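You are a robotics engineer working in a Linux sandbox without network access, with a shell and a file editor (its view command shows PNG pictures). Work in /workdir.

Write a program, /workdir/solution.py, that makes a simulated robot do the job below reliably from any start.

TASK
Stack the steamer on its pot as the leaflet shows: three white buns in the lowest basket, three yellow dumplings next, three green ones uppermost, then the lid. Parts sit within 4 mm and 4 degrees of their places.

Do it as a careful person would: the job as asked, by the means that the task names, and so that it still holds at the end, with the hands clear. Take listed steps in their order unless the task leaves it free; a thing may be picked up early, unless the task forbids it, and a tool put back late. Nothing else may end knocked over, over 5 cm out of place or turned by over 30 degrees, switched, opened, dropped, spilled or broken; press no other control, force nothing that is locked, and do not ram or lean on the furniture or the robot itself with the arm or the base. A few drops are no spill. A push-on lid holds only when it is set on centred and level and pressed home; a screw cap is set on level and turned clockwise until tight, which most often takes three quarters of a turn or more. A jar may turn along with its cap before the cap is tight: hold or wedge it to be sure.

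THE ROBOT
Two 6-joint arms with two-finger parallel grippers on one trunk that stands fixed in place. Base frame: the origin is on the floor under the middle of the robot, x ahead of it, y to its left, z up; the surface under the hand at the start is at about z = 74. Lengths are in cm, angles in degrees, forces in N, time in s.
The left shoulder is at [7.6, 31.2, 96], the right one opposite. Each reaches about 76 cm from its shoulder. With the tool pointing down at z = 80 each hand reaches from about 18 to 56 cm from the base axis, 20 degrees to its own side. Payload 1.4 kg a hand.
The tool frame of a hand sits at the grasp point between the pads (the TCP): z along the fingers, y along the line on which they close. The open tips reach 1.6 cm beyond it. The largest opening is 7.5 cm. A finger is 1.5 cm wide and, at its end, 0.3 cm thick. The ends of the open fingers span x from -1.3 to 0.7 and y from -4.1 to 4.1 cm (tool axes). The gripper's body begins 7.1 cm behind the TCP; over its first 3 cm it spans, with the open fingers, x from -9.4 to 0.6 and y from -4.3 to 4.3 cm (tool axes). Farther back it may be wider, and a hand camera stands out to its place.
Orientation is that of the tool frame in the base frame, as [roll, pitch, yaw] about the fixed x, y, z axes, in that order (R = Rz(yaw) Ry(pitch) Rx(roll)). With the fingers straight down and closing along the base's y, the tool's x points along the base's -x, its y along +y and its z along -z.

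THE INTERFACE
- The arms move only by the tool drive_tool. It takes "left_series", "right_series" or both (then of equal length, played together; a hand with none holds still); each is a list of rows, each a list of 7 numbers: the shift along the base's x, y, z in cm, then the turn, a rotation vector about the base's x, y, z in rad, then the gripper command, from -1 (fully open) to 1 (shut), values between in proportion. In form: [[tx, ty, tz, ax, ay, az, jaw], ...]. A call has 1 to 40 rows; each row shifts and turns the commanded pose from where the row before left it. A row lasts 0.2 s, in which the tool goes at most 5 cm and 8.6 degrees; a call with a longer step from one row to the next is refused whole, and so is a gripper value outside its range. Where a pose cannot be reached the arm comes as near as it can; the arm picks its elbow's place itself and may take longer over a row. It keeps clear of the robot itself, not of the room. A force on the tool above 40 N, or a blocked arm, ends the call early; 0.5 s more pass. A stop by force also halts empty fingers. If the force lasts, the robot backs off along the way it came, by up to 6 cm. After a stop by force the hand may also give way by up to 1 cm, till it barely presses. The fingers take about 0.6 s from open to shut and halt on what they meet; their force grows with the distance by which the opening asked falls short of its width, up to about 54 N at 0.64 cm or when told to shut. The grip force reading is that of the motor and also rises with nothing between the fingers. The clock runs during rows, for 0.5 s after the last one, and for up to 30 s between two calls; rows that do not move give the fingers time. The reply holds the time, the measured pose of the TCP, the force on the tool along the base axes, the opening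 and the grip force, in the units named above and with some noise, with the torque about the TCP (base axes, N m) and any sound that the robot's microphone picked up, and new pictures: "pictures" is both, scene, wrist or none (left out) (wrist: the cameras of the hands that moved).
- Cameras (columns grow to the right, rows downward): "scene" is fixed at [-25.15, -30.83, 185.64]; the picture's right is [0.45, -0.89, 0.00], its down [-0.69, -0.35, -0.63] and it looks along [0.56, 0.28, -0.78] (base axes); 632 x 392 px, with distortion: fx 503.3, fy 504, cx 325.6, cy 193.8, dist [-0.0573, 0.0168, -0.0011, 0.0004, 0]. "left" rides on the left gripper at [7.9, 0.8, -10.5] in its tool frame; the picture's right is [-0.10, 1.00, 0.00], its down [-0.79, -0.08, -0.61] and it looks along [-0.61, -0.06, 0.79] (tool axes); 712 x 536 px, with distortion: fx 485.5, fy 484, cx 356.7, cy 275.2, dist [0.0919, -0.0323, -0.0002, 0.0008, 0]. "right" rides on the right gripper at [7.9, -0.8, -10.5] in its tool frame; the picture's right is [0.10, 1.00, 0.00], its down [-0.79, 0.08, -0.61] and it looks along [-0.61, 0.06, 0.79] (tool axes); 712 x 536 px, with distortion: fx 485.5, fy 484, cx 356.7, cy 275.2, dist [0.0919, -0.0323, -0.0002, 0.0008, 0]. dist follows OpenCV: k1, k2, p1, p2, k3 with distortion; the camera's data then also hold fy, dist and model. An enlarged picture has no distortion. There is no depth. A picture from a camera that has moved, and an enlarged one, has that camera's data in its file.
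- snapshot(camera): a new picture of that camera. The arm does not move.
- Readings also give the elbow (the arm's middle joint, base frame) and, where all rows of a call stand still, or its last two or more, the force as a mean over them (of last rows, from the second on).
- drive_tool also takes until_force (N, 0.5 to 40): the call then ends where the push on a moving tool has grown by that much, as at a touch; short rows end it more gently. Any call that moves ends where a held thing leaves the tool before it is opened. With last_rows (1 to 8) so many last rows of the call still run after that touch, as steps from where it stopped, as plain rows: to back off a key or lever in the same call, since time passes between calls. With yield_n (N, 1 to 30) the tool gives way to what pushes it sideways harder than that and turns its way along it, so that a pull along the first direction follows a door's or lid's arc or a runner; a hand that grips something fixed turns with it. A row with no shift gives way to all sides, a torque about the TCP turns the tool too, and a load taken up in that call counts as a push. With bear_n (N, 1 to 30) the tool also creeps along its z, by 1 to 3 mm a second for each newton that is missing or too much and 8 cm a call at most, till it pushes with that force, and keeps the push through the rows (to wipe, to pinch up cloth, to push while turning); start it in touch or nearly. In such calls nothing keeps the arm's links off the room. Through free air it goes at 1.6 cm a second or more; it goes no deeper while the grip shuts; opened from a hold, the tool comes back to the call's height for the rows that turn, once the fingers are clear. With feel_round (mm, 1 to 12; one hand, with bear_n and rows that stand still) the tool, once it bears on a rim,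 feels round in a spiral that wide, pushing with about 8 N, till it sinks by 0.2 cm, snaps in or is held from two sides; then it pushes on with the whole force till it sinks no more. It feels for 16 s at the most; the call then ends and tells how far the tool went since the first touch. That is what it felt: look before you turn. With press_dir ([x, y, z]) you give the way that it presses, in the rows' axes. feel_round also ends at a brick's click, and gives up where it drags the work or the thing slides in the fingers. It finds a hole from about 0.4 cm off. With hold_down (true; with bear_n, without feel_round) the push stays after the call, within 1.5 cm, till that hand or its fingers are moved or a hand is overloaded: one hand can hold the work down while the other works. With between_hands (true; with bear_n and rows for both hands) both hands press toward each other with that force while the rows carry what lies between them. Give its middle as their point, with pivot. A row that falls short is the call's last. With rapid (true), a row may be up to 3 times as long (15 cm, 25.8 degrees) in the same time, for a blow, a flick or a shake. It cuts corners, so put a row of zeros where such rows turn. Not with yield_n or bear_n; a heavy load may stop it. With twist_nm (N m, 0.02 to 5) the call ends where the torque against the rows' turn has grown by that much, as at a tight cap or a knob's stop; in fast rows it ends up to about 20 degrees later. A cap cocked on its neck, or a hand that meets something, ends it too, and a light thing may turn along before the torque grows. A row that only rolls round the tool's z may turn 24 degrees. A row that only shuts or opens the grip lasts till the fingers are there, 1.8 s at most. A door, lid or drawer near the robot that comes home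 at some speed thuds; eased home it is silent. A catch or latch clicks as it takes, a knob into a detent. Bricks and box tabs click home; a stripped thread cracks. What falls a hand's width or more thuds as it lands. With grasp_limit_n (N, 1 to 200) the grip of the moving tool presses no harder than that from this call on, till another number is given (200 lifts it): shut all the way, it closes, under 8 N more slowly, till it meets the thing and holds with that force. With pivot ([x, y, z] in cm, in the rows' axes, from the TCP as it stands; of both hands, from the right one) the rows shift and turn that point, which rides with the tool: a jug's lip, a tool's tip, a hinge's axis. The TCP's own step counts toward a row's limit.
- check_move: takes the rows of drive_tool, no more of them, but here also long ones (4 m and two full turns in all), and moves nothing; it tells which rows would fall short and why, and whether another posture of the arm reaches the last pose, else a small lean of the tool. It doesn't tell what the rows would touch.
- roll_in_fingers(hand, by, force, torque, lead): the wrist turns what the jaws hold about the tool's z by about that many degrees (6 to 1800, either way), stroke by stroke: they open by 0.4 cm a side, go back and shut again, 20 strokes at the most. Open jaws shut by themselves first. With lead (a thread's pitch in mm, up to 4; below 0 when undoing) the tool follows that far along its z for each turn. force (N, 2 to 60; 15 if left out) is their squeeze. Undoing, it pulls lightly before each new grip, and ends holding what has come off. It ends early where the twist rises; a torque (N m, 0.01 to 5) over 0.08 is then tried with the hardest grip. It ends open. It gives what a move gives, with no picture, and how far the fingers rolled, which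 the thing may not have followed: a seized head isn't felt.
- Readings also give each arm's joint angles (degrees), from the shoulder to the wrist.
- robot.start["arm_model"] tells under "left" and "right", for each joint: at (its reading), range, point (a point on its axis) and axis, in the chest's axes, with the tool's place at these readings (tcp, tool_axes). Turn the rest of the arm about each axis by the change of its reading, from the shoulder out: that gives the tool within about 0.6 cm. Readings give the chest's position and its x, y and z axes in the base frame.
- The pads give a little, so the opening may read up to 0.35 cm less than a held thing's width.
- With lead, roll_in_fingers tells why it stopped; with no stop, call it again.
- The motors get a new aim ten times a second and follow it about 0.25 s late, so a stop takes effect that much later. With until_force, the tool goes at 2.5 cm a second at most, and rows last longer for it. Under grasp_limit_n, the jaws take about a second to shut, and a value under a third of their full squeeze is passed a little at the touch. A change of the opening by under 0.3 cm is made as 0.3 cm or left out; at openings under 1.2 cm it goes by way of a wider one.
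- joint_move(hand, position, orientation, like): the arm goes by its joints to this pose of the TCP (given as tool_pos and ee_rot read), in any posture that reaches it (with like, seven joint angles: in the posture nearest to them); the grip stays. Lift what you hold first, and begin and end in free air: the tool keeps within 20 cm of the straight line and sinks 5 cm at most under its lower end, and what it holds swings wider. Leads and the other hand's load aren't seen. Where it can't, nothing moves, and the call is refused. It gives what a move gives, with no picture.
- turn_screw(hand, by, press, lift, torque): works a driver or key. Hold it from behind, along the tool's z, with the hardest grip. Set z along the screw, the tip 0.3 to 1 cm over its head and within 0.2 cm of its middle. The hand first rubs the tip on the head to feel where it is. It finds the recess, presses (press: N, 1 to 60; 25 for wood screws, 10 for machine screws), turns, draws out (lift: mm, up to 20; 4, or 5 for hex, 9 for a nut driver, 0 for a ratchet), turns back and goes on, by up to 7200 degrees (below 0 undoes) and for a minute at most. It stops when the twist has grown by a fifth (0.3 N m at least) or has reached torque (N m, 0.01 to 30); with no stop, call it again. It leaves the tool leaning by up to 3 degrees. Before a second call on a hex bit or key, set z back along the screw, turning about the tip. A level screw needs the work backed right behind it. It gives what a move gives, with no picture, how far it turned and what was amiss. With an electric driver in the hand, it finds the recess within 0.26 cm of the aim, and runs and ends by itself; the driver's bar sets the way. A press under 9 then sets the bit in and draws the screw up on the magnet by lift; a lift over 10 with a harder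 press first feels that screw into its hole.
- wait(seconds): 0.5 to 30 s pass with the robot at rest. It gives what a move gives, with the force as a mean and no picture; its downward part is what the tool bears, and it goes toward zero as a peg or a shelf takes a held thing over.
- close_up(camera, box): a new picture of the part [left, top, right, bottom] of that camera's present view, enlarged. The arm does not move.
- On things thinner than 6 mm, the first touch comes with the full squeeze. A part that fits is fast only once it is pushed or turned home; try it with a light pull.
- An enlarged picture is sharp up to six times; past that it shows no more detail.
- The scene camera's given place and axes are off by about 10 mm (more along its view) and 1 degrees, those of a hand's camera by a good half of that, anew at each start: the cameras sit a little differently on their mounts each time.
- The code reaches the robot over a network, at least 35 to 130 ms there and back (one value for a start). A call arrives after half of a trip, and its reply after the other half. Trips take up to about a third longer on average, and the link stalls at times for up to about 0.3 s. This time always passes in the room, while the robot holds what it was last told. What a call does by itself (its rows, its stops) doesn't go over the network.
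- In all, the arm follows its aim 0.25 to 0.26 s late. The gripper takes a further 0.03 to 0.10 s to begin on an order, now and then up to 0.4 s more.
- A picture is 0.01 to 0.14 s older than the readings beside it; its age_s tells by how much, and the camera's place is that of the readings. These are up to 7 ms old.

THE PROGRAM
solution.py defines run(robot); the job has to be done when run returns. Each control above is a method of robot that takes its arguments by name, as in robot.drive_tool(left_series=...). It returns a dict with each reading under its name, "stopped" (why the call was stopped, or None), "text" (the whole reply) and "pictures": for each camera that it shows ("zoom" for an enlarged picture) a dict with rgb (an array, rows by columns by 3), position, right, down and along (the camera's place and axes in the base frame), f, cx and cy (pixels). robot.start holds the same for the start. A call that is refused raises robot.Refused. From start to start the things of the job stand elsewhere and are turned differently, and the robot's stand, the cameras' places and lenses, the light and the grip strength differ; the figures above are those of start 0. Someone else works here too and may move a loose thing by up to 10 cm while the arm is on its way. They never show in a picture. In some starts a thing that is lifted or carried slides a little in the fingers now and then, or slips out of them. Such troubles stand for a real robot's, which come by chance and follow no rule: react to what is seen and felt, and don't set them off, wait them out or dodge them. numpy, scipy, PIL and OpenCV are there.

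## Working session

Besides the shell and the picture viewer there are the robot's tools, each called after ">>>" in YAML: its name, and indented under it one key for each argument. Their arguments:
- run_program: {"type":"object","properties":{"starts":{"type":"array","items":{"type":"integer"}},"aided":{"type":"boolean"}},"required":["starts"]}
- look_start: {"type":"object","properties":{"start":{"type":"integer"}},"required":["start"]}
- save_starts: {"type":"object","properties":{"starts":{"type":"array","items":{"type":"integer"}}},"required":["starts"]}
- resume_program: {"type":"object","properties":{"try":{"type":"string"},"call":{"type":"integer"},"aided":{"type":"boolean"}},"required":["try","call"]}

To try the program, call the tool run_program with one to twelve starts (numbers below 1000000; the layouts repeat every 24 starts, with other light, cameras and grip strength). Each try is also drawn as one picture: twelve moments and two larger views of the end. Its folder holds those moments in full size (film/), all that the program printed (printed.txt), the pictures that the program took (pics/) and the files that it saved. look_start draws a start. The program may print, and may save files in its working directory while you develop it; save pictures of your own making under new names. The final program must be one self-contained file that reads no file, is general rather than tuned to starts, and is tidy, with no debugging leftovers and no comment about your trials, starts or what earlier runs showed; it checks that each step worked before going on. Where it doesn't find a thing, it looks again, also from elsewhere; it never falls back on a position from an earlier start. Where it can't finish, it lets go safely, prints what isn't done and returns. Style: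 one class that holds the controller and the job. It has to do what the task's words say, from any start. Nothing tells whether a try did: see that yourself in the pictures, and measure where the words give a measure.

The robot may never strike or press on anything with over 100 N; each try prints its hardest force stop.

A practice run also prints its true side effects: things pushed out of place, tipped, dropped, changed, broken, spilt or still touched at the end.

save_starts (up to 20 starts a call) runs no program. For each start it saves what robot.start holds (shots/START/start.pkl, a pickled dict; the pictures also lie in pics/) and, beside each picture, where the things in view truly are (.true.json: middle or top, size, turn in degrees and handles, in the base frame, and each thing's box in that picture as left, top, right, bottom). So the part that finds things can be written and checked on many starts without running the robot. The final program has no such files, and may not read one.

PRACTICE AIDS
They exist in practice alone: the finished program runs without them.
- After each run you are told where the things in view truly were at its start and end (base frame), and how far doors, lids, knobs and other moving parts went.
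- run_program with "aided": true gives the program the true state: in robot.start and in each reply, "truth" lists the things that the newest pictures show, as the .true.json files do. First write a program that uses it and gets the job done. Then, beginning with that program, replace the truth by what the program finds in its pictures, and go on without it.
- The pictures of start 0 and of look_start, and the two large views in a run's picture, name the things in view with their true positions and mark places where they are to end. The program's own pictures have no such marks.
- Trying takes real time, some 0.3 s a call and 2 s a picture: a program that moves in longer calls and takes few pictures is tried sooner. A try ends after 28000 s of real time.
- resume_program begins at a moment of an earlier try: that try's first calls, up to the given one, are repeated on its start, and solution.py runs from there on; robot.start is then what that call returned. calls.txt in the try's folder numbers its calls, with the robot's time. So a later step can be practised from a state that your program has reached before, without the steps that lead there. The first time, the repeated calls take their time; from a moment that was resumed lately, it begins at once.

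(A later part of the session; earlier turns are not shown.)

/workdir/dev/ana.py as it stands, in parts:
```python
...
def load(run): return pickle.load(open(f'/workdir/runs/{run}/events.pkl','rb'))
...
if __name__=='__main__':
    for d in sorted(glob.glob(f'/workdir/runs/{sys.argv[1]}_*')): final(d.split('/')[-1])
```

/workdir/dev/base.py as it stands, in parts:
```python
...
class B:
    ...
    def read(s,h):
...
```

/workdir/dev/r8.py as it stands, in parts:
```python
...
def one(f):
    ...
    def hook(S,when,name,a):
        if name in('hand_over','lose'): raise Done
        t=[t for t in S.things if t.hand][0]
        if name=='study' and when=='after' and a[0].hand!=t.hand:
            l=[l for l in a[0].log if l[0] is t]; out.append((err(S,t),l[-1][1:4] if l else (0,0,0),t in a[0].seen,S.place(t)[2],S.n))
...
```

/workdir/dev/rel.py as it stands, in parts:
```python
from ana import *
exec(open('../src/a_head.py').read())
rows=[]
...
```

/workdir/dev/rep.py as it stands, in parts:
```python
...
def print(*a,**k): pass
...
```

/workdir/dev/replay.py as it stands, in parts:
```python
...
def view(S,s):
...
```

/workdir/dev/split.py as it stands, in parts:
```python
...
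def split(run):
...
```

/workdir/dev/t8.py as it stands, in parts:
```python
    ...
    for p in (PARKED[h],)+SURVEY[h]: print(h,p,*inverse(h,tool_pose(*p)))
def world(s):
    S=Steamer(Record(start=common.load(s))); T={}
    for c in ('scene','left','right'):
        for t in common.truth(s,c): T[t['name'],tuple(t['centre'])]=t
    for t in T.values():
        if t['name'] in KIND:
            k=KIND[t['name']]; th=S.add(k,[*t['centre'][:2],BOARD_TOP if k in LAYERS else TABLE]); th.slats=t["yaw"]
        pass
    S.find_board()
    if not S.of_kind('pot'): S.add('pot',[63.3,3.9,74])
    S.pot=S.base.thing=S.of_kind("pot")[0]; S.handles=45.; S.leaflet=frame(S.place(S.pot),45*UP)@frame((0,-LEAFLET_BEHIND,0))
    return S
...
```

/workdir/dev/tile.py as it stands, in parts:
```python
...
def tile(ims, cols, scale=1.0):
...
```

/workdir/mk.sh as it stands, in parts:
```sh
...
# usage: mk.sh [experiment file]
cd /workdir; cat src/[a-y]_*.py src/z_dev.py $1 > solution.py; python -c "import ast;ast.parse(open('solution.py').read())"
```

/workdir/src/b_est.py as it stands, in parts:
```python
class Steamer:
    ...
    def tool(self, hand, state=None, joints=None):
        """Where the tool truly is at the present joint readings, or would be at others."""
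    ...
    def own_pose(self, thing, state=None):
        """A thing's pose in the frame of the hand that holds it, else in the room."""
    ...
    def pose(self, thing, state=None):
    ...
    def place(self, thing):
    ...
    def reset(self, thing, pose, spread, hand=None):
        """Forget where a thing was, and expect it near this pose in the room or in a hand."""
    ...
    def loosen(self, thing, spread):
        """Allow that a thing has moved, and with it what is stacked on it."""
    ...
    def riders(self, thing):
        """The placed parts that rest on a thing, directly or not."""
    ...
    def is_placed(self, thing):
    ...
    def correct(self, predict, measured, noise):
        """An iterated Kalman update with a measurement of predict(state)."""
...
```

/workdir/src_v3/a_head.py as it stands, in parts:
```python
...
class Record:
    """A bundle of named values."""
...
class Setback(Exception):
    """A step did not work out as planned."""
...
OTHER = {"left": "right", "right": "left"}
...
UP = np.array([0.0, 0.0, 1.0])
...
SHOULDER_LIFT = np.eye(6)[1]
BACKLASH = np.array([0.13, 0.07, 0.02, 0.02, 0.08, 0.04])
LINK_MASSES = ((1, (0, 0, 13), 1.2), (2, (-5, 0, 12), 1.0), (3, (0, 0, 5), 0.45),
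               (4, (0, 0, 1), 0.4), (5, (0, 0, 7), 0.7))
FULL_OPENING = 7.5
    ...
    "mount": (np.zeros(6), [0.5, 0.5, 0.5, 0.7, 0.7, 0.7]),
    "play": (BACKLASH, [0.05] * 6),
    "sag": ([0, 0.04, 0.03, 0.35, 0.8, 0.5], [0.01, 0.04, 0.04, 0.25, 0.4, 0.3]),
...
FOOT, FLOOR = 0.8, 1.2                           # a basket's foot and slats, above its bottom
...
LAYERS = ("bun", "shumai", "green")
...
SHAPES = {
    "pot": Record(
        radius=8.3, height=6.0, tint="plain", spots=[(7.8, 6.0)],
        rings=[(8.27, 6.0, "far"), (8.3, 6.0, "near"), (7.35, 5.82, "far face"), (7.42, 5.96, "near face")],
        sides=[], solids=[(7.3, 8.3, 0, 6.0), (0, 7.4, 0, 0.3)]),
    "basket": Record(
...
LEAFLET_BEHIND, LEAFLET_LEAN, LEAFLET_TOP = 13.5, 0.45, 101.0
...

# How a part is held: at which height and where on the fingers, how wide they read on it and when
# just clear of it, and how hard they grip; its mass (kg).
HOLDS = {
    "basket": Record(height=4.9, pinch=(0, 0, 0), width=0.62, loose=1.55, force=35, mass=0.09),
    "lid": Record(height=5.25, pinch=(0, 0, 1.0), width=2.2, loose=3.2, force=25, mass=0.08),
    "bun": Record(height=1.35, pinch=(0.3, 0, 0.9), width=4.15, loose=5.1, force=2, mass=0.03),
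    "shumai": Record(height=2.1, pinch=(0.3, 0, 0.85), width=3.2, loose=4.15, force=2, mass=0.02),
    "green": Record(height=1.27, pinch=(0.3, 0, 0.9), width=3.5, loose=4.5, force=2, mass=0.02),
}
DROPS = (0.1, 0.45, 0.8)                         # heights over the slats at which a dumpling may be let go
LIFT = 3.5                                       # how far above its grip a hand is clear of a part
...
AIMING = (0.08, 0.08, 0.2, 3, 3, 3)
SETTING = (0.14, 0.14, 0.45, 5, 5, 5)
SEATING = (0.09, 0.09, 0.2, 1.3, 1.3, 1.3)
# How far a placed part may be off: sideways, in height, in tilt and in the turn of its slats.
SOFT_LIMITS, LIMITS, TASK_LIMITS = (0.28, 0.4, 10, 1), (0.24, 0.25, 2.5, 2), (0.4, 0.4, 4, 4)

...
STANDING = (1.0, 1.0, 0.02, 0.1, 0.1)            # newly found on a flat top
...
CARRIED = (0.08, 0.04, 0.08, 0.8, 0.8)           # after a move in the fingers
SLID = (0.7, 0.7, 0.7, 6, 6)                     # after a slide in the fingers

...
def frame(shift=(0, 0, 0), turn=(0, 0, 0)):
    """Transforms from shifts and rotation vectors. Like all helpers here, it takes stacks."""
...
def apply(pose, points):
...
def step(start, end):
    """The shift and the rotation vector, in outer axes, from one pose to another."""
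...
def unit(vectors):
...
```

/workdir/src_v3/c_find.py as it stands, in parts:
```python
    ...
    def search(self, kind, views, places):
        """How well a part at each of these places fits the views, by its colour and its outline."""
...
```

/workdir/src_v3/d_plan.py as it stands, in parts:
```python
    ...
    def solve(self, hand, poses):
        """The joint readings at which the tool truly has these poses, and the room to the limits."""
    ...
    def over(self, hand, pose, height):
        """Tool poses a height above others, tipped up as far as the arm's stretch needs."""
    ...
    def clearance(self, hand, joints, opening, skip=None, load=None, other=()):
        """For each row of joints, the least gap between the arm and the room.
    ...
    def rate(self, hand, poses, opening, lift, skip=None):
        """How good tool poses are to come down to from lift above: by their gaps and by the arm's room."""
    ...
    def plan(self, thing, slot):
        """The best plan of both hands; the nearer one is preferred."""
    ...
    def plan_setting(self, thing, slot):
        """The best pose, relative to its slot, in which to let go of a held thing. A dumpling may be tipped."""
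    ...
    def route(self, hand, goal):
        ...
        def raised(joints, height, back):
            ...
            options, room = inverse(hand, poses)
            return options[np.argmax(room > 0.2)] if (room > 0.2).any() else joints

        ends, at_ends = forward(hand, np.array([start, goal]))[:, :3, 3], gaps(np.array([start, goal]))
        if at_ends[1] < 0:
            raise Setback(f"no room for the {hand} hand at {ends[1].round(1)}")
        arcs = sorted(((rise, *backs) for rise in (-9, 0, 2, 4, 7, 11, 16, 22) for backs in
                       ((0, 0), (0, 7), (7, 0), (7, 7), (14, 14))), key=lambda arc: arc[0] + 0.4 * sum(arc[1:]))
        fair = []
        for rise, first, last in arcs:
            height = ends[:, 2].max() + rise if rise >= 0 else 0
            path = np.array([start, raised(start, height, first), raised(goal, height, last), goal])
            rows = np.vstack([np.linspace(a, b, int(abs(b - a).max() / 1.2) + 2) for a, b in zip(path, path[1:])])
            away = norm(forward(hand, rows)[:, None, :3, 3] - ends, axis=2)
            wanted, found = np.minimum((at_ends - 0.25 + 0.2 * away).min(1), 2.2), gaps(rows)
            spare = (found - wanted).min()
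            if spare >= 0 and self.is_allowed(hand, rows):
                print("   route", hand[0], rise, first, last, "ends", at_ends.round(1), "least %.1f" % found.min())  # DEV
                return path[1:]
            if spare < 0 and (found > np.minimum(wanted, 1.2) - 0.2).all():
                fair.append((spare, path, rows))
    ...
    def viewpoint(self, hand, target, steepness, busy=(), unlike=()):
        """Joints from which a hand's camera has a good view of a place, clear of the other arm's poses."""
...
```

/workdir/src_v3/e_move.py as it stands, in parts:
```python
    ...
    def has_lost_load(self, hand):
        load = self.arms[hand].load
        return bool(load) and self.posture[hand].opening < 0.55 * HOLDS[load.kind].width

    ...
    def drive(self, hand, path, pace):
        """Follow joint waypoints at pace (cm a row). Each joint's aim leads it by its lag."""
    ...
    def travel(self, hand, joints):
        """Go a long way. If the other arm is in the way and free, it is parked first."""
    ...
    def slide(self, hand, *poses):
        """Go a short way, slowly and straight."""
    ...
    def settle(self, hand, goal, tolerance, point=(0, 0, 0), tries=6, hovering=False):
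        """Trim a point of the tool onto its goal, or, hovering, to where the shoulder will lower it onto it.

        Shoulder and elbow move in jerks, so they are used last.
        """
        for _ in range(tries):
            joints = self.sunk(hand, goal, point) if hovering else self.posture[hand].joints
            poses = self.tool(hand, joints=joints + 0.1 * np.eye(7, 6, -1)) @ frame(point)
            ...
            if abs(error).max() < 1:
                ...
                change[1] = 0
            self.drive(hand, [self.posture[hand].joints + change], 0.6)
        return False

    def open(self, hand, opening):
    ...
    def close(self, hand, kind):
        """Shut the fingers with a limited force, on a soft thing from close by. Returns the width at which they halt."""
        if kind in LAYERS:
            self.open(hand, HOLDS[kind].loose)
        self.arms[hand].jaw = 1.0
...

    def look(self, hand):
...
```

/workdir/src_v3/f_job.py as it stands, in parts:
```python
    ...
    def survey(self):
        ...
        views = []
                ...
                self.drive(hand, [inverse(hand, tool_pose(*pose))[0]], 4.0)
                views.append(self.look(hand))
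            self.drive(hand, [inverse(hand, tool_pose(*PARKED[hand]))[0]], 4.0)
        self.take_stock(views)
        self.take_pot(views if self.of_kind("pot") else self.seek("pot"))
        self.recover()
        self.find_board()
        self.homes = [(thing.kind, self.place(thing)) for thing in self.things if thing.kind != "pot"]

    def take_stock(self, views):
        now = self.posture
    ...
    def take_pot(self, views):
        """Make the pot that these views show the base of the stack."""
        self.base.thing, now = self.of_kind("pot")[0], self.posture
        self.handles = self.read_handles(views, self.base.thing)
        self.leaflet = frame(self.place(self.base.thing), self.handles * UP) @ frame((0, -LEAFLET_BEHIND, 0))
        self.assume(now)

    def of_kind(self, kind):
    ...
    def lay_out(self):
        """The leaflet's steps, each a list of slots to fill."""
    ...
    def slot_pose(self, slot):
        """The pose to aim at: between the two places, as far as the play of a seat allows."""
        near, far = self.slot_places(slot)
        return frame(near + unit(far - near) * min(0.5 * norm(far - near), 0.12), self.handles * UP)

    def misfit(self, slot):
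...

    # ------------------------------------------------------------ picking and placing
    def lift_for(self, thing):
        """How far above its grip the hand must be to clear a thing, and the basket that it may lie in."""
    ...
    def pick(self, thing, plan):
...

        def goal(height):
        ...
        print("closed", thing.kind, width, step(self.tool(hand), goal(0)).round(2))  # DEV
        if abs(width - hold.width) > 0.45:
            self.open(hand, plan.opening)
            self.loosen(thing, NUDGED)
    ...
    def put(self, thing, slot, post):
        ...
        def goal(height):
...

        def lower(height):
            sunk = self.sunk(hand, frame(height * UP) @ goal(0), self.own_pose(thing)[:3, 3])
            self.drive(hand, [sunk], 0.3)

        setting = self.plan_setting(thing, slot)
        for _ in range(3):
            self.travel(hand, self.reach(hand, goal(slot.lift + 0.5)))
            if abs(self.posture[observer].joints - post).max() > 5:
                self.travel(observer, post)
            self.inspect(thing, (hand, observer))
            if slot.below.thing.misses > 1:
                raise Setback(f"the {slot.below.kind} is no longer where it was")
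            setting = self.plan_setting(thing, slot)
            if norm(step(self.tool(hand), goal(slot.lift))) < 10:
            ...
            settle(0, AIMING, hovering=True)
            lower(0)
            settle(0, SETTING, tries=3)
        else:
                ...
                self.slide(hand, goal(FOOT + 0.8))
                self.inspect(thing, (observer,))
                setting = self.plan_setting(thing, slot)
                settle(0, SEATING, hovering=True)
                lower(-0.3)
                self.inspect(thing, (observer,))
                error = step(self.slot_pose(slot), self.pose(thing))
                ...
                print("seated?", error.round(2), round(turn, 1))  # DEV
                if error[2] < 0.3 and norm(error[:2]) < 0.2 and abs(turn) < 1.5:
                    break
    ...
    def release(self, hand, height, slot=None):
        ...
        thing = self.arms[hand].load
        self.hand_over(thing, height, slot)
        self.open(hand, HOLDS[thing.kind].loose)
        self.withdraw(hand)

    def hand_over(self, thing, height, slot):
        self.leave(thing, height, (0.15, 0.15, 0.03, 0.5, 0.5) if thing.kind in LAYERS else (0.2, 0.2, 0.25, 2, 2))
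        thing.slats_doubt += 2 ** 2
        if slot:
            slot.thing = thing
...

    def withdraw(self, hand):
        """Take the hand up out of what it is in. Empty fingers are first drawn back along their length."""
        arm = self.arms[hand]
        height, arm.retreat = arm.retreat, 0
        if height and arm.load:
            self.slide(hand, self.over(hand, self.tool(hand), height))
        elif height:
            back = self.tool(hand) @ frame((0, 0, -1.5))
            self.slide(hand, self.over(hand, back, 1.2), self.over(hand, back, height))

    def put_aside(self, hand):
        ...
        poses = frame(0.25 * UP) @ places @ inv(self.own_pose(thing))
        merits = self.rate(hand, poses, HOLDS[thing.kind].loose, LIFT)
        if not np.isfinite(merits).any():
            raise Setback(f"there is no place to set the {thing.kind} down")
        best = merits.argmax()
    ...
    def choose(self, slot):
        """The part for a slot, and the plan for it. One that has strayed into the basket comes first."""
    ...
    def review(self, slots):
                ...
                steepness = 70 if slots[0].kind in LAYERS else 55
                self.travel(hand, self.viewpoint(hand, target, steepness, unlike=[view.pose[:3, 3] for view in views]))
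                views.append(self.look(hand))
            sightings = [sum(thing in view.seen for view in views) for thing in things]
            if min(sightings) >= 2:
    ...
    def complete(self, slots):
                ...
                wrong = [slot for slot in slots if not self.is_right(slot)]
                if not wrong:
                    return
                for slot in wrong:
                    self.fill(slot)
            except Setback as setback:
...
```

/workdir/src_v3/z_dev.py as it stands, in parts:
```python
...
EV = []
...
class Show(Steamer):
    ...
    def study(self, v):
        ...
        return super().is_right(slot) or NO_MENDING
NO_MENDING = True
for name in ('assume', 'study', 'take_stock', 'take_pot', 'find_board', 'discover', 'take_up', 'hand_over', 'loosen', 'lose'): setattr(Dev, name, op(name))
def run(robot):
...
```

View /tmp/t.png

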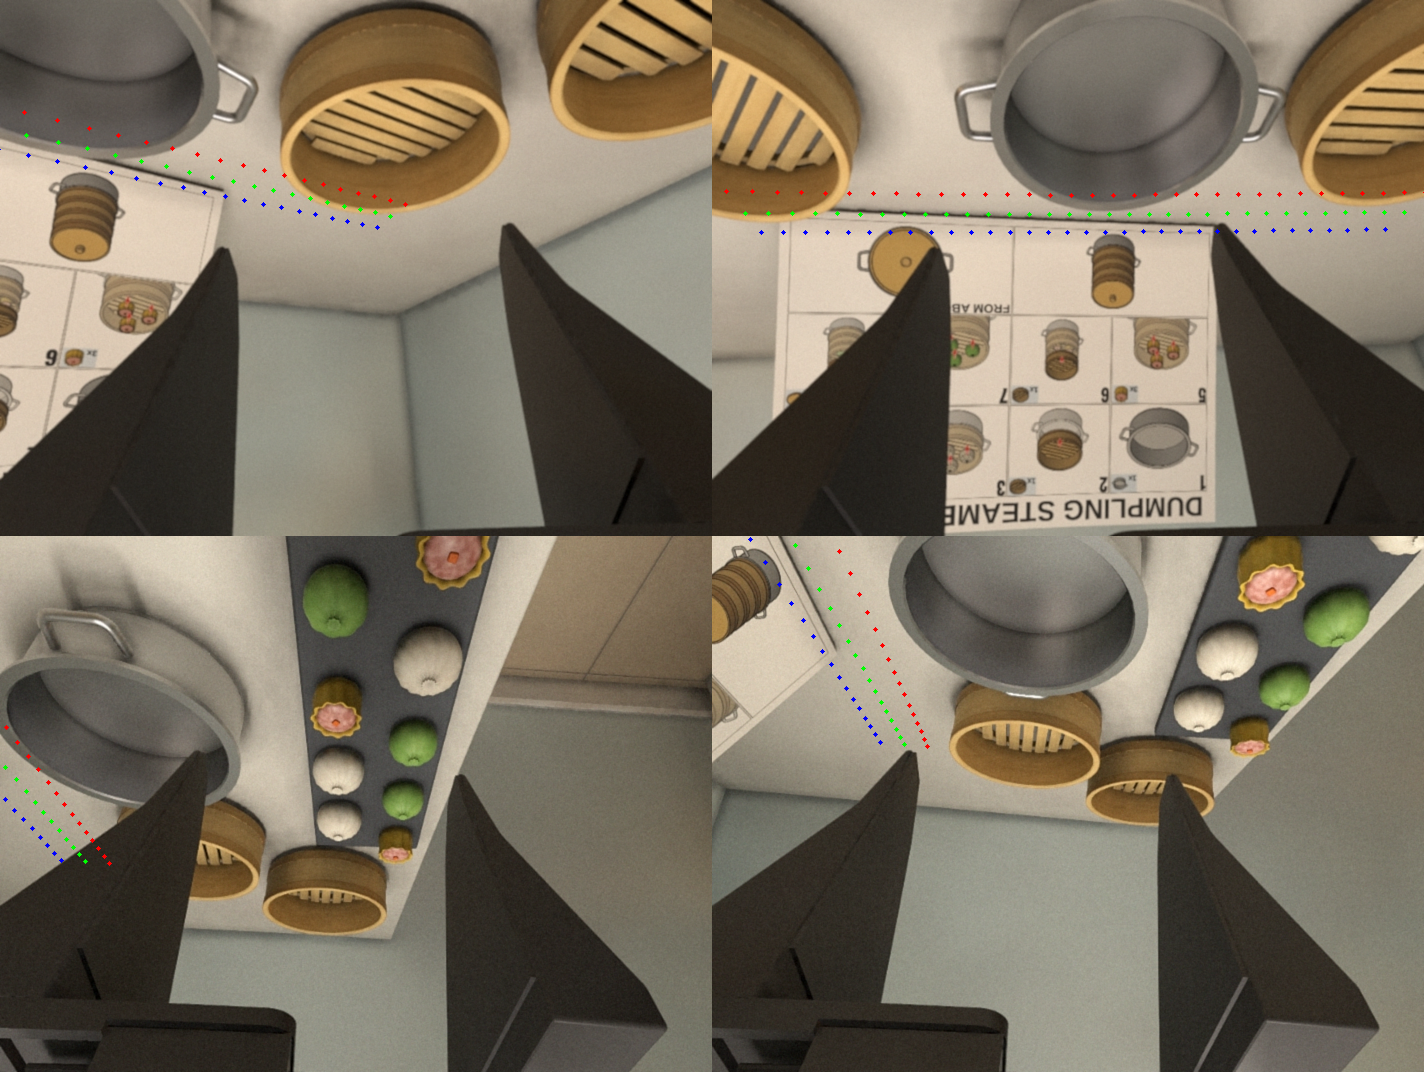

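```bash
cd /workdir/dev; python slips.py 020 | awk '{ if ($0 ~ /shift/) print }' | python -c "
import sys,re
for l in sys.stdin:
    v=[float(x) for x in re.search(r'shift \[(.*?)\]',l).group(1).split()]
    m=float(re.search(r'moved (\S+)',l).group(1))
    if sum(x*x for x in v)**.5>0.7+.025*m: print(l.strip())"; grep -l slipped ../runs/0[01]*/dev.log ../runs/0[01]*/printed.txt 2>/dev/null | tr '\n' ' '; grep -h -A3 -B8 slipped ../runs/020_start0/dev.log | cut -c1-200
```

```text
0 shumai call 266 +3 moved 3.6 shift [1.65 0.08 0.87] w 3.08>2.60 z 78.6 tilt 11
0 shumai call 268 +5 moved 31.0 shift [4.26 0.53 3.5 ] w 2.60>0.00 z 87.1 tilt 91
12 basket call 63 +3 moved 38.6 shift [-1.6   0.8   0.38] w 0.59>0.59 z 87.2 tilt 9
12 bun call 163 +5 moved 16.5 shift [ 0.36  1.73 -0.79] w 3.73>3.73 z 87.7 tilt 6
12 shumai call 323 +5 moved 21.0 shift [ 1.31  0.17 -0.12] w 3.34>3.34 z 93.3 tilt 6
12 basket call 398 +3 moved 34.2 shift [ 2.79 -1.63  0.3 ] w 0.62>0.62 z 96.4 tilt 6
12 green call 477 +5 moved 27.8 shift [-0.1  -0.81  1.53] w 3.47>3.47 z 98.8 tilt 7
12 lid call 569 +3 moved 41.2 shift [ 2.88 -1.39  1.45] w 2.26>2.26 z 99.1 tilt 1
12 lid call 570 +4 moved 0.5 shift [-1.56 -0.15 -0.35] w 2.26>2.26 z 100.7 tilt 3
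15 shumai call 356 +3 moved 3.7 shift [ 0.34 -0.11  0.78] w 3.25>2.63 z 79.7 tilt 2
16 shumai call 338 +3 moved 3.2 shift [1.65 0.63 2.75] w 3.33>0.00 z 76.8 tilt 0
18 basket call 380 +3 moved 24.1 shift [ 0.12 -1.17  0.7 ] w 0.55>0.55 z 96.4 tilt 4
18 basket call 398 +21 moved 24.2 shift [-0.77  1.16 -1.09] w 0.55>0.55 z 81.0 tilt 2
18 basket call 422 +3 moved 23.4 shift [ 0.33 -1.21  0.63] w 0.62>0.62 z 96.2 tilt 4
18 green call 505 +7 moved 27.2 shift [ 0.69  1.32 -0.72] w 3.39>3.39 z 98.1 tilt 6
8 shumai call 375 +3 moved 3.3 shift [1.68 0.05 2.85] w 3.33>1.03 z 76.8 tilt 0
../runs/011_start0/dev.log ../runs/013_start1/dev.log ../runs/013_start6/dev.log ../runs/013_start7/dev.log    settleH 258 True 1 [ 0.45 -0.01  0.   -0.19 -0.12 -0.05] -> [-0.03 -0.06  0.    0.6   1.24  0.36]
   settle 259 True 1 [-0.4  -0.02 -1.05  0.69  2.45  0.38] -> [ 0.07 -0.04  0.04  0.64  0.87  0.41]
closed shumai 3.08 [ 0.18 -0.15  0.15  0.28  0.66  0.04]
   look 265 l t463 1 | sh* 0.80/2 e[-0.33 -0.    0.04] tl0/0
   setting merit 1.20 [  0.    0.    0.1   0.    0.  -84. ] held [   1.79    0.04    2.06   19.88 -124.27   -9.65]
   route l 0 0 0 ends [3.1 2.6] least 2.4
EVENT 268 stopped in row 28 (left hand): the held thing left the tool; the commanded pose is now the measured one []
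SHORT 268 stopped in row 28 (left hand): the held thing left the tool; the commanded pose is now the measured one []
the shumai slipped out of the left hand
   viewpoint l merit -1.1 heading -12 slant 60.0 span 29 roll -90.0
   route l -9 0 0 ends [2.9 4.2] least 2.9
   look 273 l t481 1 | ba 0.92/1 e[0.04 0.06 0.03] tl0/0 | sl 0.7 sh0.85 n9999 est 0.6
```

```bash
cd /workdir/dev; cat > bask.py <<'E'
from ana import *
for d in sorted(glob.glob(f'/workdir/runs/{sys.argv[1]}_*')):
    run=d.split('/')[-1]; start,EV=load(run); H={}
    marks={e[1]:e[2] for e in EV if e[0]=='op' and e[2] in('take_up','hand_over')}
    for e in EV:
        if e[0]=='truth':
            for t in e[3]:
                if t[0] in('pot','basket','lid') and norm(np.array(t[1:3])-(63.3,3.9))<1.2:
                    L=(t[3]-{'pot':82.0,'basket':82.1,'lid':82.1}[t[0]])/5
                    if abs(L-round(L))<.015:
                        v=(round(t[1]-63.3,1),round(t[2]-3.9,1)); h=H.setdefault(round(L),[])
                        if not h or h[-1][1]!=v: h.append((e[1],v))
    print(run[9:].ljust(3),' || '.join(' '.join('%d(%+.1f,%+.1f)'%(n,*v) for n,v in H[L]).replace('0.','.').replace('+.0','0').replace('-.0','0') for L in sorted(H) if L>=0 or len(H[L])>1))
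E
python bask.py 020
```

```text
0   72(-.2,+.1) || 237(0,0)
10  87(+.1,+.1) || 244(+.1,+.1) || 392(-.1,+.1) || 545(+.1,+.2) 556(0,-.1)
11  87(+.1,0) || 247(+.1,-.2) 467(+.1,-.1) 468(0,-.1) 478(+.1,-.1) || 478(0,+.1) || 622(0,+.2)
12  90(+.1,0) || 260(-.1,0) 369(-.1,-.1) 598(-.1,0) || 414(-.3,-.1) 589(-.2,-.1) 598(-.2,0) 607(-.1,0) || 618(0,+.1)
13  1(0,0) 192(0,-.2) 230(0,-.4) 268(0,-.6) 416(0,-.8) 454(+.1,-.8) || 79(+.1,+.1)
15  70(0,0) 176(-.1,0) 422(0,0) || 242(0,-.1) 422(+.1,0) 430(+.1,+.1) 437(+.2,+.1) 444(+.1,0) 448(+.2,0) || 451(+.3,+.1) || 605(+.3,+.1)
16  74(-.1,-.2) || 234(-.1,-.2) 430(0,0) || 440(0,+.1) 441(-.1,0) || 607(-.1,+.1)
17  81(0,-.1) || 67(+.7,+.6) 254(0,-.1) || 462(0,0) 536(-.1,0) || 610(0,+.1)
18  72(+.1,0) || 234(-.1,0) 393(0,0) 520(-.1,0) || 390(-.1,+.1) 433(0,+.1) 520(-.1,+.1) || 590(-.1,+.1) 591(-.1,+.2)
19  73(-.2,0) || 242(-.1,+.1) || 397(0,+.1) || 552(0,0)
6   73(0,-.1) || 233(+.1,-.1) || 390(+.2,+.1) || 543(+.2,+.1)
8   79(+.1,0) || 232(+.1,+.1) || 459(-.1,+.1) || 633(0,+.1)
```

```bash
cd /workdir/dev; python - <<'E'
from ana import *
import os
fs=[]
for run in('020_start15','020_start11'):
    start,EV=load(run); ops=[e for e in EV if e[0]=='op' and e[4]]
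    for k,e in enumerate(ops):
        if e[2]=='take_up' and e[4][e[3][0][1]][0] in('basket','lid'):
            v=[o[3][0][1] for o in ops[k:] if o[2]=='study']; fs+=['../runs/%s/v%03d.jpg'%(run,n) for n in (v[0],v[2])]
os.system('python tile.py /tmp/t.png 4 0.5 '+' '.join(fs))
E
```

```text
(no output)
```

View /tmp/t.png

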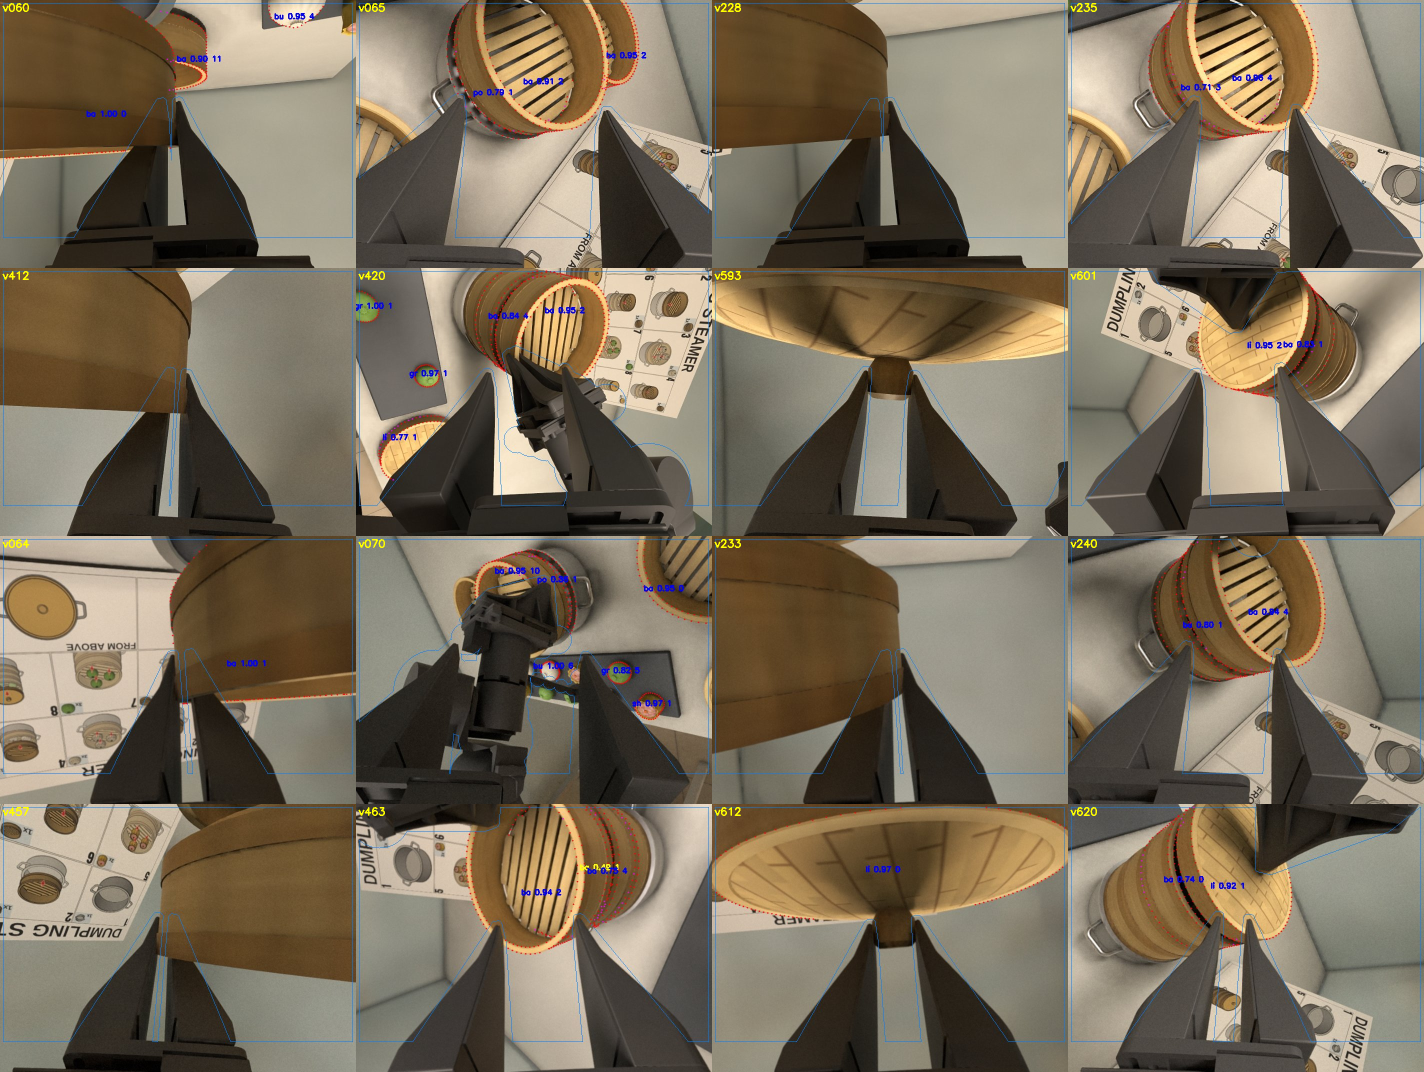

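```bash
cd /workdir; cat > dev/ed.py <<'E'
def ed(f,*pairs):
    p='/workdir/src/'+f; s=open(p).read()
    for a,b in zip(pairs[::2],pairs[1::2]):
        assert s.count(a)==1,(s.count(a),a)
        s=s.replace(a,b)
    open(p,'w').write(s)
E
cd dev; python - <<'E'
from ed import ed
ed('a_head.py',
'''BACKLASH = np.array([0.13, 0.07, 0.02, 0.02, 0.08, 0.04])
''','''BACKLASH = np.array([0.18, 0.075, 0.02, 0.02, 0.07, 0.05])
LEAD_IN = 1.2 * np.eye(6)[0]                     # a last swing that takes up the backlash of the first joint
''',
'''"play": (BACKLASH, [0.05] * 6),''','''"play": (BACKLASH, [0.02, 0.03, 0.03, 0.03, 0.04, 0.04]),''',
'''# How a part is held: at which height and where on the fingers, how wide they read on it and when
# just clear of it, and how hard they grip; its mass (kg).
HOLDS = {
    "basket": Record(height=4.9, pinch=(0, 0, 0), width=0.62, loose=1.55, force=35, mass=0.09),
    "lid": Record(height=5.25, pinch=(0, 0, 1.0), width=2.2, loose=3.2, force=25, mass=0.08),
    "bun": Record(height=1.35, pinch=(0.3, 0, 0.9), width=4.15, loose=5.1, force=2, mass=0.03),
    "shumai": Record(height=2.1, pinch=(0.3, 0, 0.85), width=3.2, loose=4.15, force=2, mass=0.02),
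    "green": Record(height=1.27, pinch=(0.3, 0, 0.9), width=3.5, loose=4.5, force=2, mass=0.02),
}
DROPS = (0.1, 0.45, 0.8) ''','''# How a part is held: at which height and where on the fingers, how wide they may read on it and when
# just clear of it, and how hard they grip; its mass (kg).
HOLDS = {
    "basket": Record(height=4.9, pinch=(0, 0, 0), widths=(0.33, 1.05), loose=1.55, force=35, mass=0.09),
    "lid": Record(height=5.25, pinch=(0, 0, 1.0), widths=(1.6, 2.65), loose=3.2, force=25, mass=0.08),
    "bun": Record(height=1.35, pinch=(0.3, 0, 0.9), widths=(2.8, 4.7), loose=5.1, force=2, mass=0.03),
    "shumai": Record(height=2.1, pinch=(0.3, 0, 0.85), widths=(2.0, 3.8), loose=4.15, force=4, mass=0.02),
    "green": Record(height=1.27, pinch=(0.3, 0, 0.9), widths=(2.3, 4.1), loose=4.5, force=2, mass=0.02),
}
DROPS = (0, 0.4, 0.8)    ''',
'''SETTING = (0.14, 0.14, 0.45, 5, 5, 5)''','''SETTING = (0.12, 0.12, 0.27, 5, 5, 5)''',
'''(0.28, 0.4, 10, 1), (0.24''','''(0.31, 0.4, 10, 1), (0.24''',
'''SLID = (0.7, 0.7, 0.7, 6, 6)                     # after a slide in the fingers''',
'''SLID = (0.7, 0.7, 0.7, 6, 6)                     # after a slide in the fingers, or askew in the stack''',
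)
ed('d_plan.py',
'''            path = np.array([start, raised(start, height, first), raised(goal, height, last), goal])
''','''            path = np.array([start, raised(start, height, first), raised(goal, height, last) + lead_in, goal])
''',
'''        fair = []
''','''        fair, lead_in = [], LEAD_IN if start[0] > goal[0] else -LEAD_IN
''')
ed('e_move.py',
'''self.posture[hand].opening < 0.55 * HOLDS[load.kind].width''','''self.posture[hand].opening < HOLDS[load.kind].widths[0]''',
'''            self.drive(hand, [self.posture[hand].joints + change], 0.6)
''','''            change += (change != 0) * BACKLASH * (self.posture[hand].slack + np.sign(change))
            self.drive(hand, [self.posture[hand].joints + change], 0.6)
''',
'''        """Shut the fingers with a limited force, on a soft thing from close by. Returns the width at which they halt."""
        if kind in LAYERS:
''','''        """Shut the fingers with a limited force, the lightest from close by. Returns the width at which they halt."""
        if HOLDS[kind].force < 3:
''')
ed('f_job.py',
'''        self.leaflet = frame(self.place(self.base.thing), self.handles * UP) @ frame((0, -LEAFLET_BEHIND, 0))
''','''        if self.leaflet is None:
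            self.leaflet = frame(self.place(self.base.thing), self.handles * UP) @ frame((0, -LEAFLET_BEHIND, 0))
        before = apply(inv(self.leaflet), [self.place(self.base.thing)])[0, 1]
        self.leaflet = self.leaflet @ frame((0, min(before - SHAPES["pot"].radius, 0), 0))
''',
'''        """Make the pot that these views show the base of the stack."""''','''        """Make the pot that these views show the base of the stack. The leaflet stands behind it."""''',
'''        return frame(near + unit(far - near) * min(0.5 * norm(far - near), 0.12), self.handles * UP)
''','''        play = np.inf if slot.kind in LAYERS else 0.12
        return frame(near + unit(far - near) * min(0.5 * norm(far - near), play), self.handles * UP)
''',
'''        if abs(width - hold.width) > 0.45:
''','''        if not hold.widths[0] < width < hold.widths[1]:
''',
'''            self.look(hand)
        self.withdraw(hand)

''','''            self.look(hand)
        held = self.own_pose(thing)
        self.withdraw(hand)
        if self.posture[hand].opening < width - 0.25:
            self.inspect(thing, (hand,))
            if norm(step(held, self.own_pose(thing))[:3]) > 1:
                raise Setback(f"the {thing.kind} hangs too loosely in the {hand} hand")

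''',
'''        def lower(height):
            sunk = self.sunk(hand, frame(height * UP) @ goal(0), self.own_pose(thing)[:3, 3])
            self.drive(hand, [sunk], 0.3)

''','''        def lower():
            for _ in range(3):
                sunk = self.sunk(hand, goal(0), self.own_pose(thing)[:3, 3])
                if sunk[1] > self.posture[hand].joints[1] + 0.3:
                    self.drive(hand, [sunk], 0.3)

        def inspect(*hands):
            self.inspect(thing, hands)
            if slot.below.thing.misses and not self.riders(slot.below.thing):
                self.look(observer)
            if slot.below.thing.misses > 1:
                raise Setback(f"the {slot.below.kind} is no longer where it was")

''',
'''            if abs(self.posture[observer].joints - post).max() > 5:
                self.travel(observer, post)
            self.inspect(thing, (hand, observer))
            if slot.below.thing.misses > 1:
                raise Setback(f"the {slot.below.kind} is no longer where it was")
''','''            self.watch(observer, post)
            inspect(hand, observer)
''',
'''            lower(0)
''','''            lower()
''',
'''                self.inspect(thing, (observer,))
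                setting = self.plan_setting(thing, slot)
                settle(0, SEATING, hovering=True)
                lower(-0.3)
''','''                inspect(observer)
                setting = self.plan_setting(thing, slot)
                settle(0, SEATING, hovering=True)
                lower()
''',
'''if error[2] < 0.3 and norm''','''if error[2] < 0.45 and norm''',
'''        self.hand_over(thing, height, slot)
        self.open(hand, HOLDS[thing.kind].loose)
        self.withdraw(hand)
''','''        self.hand_over(thing, height, slot)
        joints = self.solve(hand, np.array([self.tool(hand), *self.way_out(hand)]))[0]
        openings = HOLDS[thing.kind].loose + np.array([0.8, 0.4, 0])
        gaps = np.array([self.clearance(hand, joints, opening, thing).min() for opening in openings])
        self.open(hand, openings[np.argmax(gaps > min(gaps[-1] - 0.03, 0.45))])
        print("   release", self.robot.n, gaps.round(2), self.posture[hand].opening)  # DEV
        self.withdraw(hand)
''',
'''    def withdraw(self, hand):
        """Take the hand up out of what it is in. Empty fingers are first drawn back along their length."""
        arm = self.arms[hand]
        height, arm.retreat = arm.retreat, 0
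        if height and arm.load:
            self.slide(hand, self.over(hand, self.tool(hand), height))
        elif height:
            back = self.tool(hand) @ frame((0, 0, -1.5))
            self.slide(hand, self.over(hand, back, 1.2), self.over(hand, back, height))
''','''    def way_out(self, hand):
        """Poses by which empty fingers leave a thing: back along their length, then up."""
        back = self.tool(hand) @ frame((0, 0, -1.5))
        return self.over(hand, back, 1.2), self.over(hand, back, self.arms[hand].retreat)

    def withdraw(self, hand):
        """Take the hand up out of what it is in."""
        arm = self.arms[hand]
        if arm.retreat:
            poses = [self.over(hand, self.tool(hand), arm.retreat)] if arm.load else self.way_out(hand)
            arm.retreat = 0
            self.slide(hand, *poses)

    def watch(self, hand, post):
        """Bring a hand's camera to a post, with the fingers out of its view."""
        if abs(self.posture[hand].joints - post).max() > 5:
            self.travel(hand, post)
        if self.arms[hand].jaw > -1:
            self.open(hand, FULL_OPENING)
''',
'''        merits = self.rate(hand, poses, HOLDS[thing.kind].loose, LIFT)
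''','''        merits = self.rate(hand, poses, HOLDS[thing.kind].loose, LIFT)
        merits -= 0.02 * norm(places[:, :3, 3] - self.place(thing), axis=1)
''',
'''        if abs(self.posture[observer].joints - post).max() > 5:
            self.travel(observer, post)
        self.pick(thing, plan)
''','''        self.watch(observer, post)
        self.pick(thing, plan)
''',
'''                self.travel(hand, self.viewpoint(hand, target, steepness, unlike=[view.pose[:3, 3] for view in views]))
                views.append(self.look(hand))
''','''                self.watch(hand, self.viewpoint(hand, target, steepness, unlike=[view.pose[:3, 3] for view in views]))
                views.append(self.look(hand))
                for thing in things:
                    if thing.misses and not any(thing in view.seen for view in views):
                        self.loosen(thing, SLID)
                        self.study(views[-1])
''',
'''                if not wrong:
                    return
''','''                if not wrong:
                    self.seat(slots[0])
                    return
''',
'''    # ------------------------------------------------------------ picking and placing
''','''    def seat(self, slot):
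        """Learn from a basket's being seated: it is level, at a known height over the part below."""
        def seating(state):
            return (inv(self.pose(slot.below.thing, state)) @ self.pose(slot.thing, state))[..., 2, [0, 1, 3]]

        if slot.kind == "basket":
            height = SHAPES[slot.below.kind].height - FOOT
            self.correct(seating, np.array([0, 0, height]), np.diag([0.003, 0.003, 0.02]) ** 2)

    # ------------------------------------------------------------ picking and placing
''',
)
ed('z_dev.py',"'loosen', 'lose')","'loosen', 'lose', 'seat')","NO_MENDING = True","NO_MENDING = False")
E
cd ..; ./mk.sh; grep -n "\.width\b" src/*.py; sed -i 's/world(s):/world(s,pot=None):/; s/    S.pot=S.base.thing=S.of_kind("pot")\[0\]; S.handles=45.; S.leaflet=frame(S.place(S.pot),45\*UP)@frame((0,-LEAFLET_BEHIND,0))/&\n    if pot is not None: S.reset(S.pot,frame((*pot,74)),STANDING); S.read_handles=lambda *a:45.; S.take_pot([])/' dev/t8.py
cat > dev/t16.py <<'E'
import sys; args=sys.argv[1:]; sys.argv=sys.argv[:1]
exec(open('t8.py').read()); say=print
def print(*a,**k): pass
for pot in eval(args[1]):
    S=world(int(args[0]),pot); line=''
    for slots in S.lay_out():
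        for slot in slots:
            try: thing,plan=S.choose(slot)
            except Setback: line+=' %s:NONE'%slot.kind[:2]; thing=[t for t in S.of_kind(slot.kind) if not S.is_placed(t)][0]
            else:
                line+=' %s:%s%.1f'%(slot.kind[:2],plan.hand[0],plan.merit)
                try: S.viewpoint(OTHER[plan.hand],S.place(slot.below.thing)+7*UP,22 if slot.kind in LAYERS else 50,[S.solve(plan.hand,S.over(plan.hand,plan.end,h))[0] for h in(0,slot.lift+.5)])
                except Setback: line+='!v'
            S.reset(thing,S.slot_pose(slot),STANDING); slot.thing=thing; thing.slats=0
    say(pot,line,flush=True)
E
cd dev; (python t16.py 11 "[(63.3,3.9),(66.1,-4.8),(70,-1),(69,4)]" & python t16.py 11 "[(60,-1),(66,10),(66,0),(60,4)]"; wait)
```

```text
(63.3, 3.9)  ba:l2.0 bu:l1.5 bu:r0.9 bu:l0.2 ba:l1.3 sh:l2.1 sh:l1.5 sh:l1.1 ba:r1.9 gr:l1.5 gr:l-0.1 gr:l-0.4 li:r2.5
(60, -1)  ba:l2.0 bu:l1.5 bu:r1.5 bu:l0.2 ba:l1.4 sh:l2.1 sh:r1.9 sh:r1.7 ba:r2.1 gr:l1.5 gr:r1.5 gr:r0.3 li:r2.5
(66, 10)  ba:l2.0 bu:l1.5 bu:l0.7 bu:l0.2 ba:l1.1 sh:l2.1 sh:l1.6 sh:l1.2 ba:l1.9 gr:l1.5 gr:l0.1 gr:l-0.5 li:l2.5
(66.1, -4.8)  ba:l1.9 bu:r1.2 bu:r0.7 bu:l-1.7 ba:l1.4 sh:r1.7 sh:r1.8 sh:l-0.5 ba:r2.0 gr:r0.5 gr:r0.9 gr:NONE li:r2.5
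(66, 0)  ba:l1.9 bu:l0.6 bu:l-0.2 bu:l-1.0 ba:l1.4 sh:r1.2 sh:r1.5 sh:l0.1 ba:r1.9 gr:r-0.5 gr:r-0.5 gr:l-1.5 li:r2.4
(70, -1)  ba:l1.8 bu:NONE bu:NONE bu:NONE ba:l1.3 sh:r-0.4 sh:l-0.9 sh:l-1.1 ba:r1.7 gr:NONE gr:NONE gr:NONE li:NONE
(60, 4)  ba:l2.0 bu:l1.5 bu:l1.3 bu:l1.0 ba:l1.4 sh:l2.1 sh:l1.8 sh:l1.4 ba:r2.1 gr:l1.5 gr:r1.5 gr:l0.1 li:r2.5
(69, 4)  ba:l1.9 bu:l-0.7 bu:l-0.4 bu:l-1.4 ba:l1.2 sh:l0.3 sh:l0.1 sh:l-0.1 ba:l1.8 gr:NONE gr:l-1.7 gr:l-1.8 li:l2.2
```

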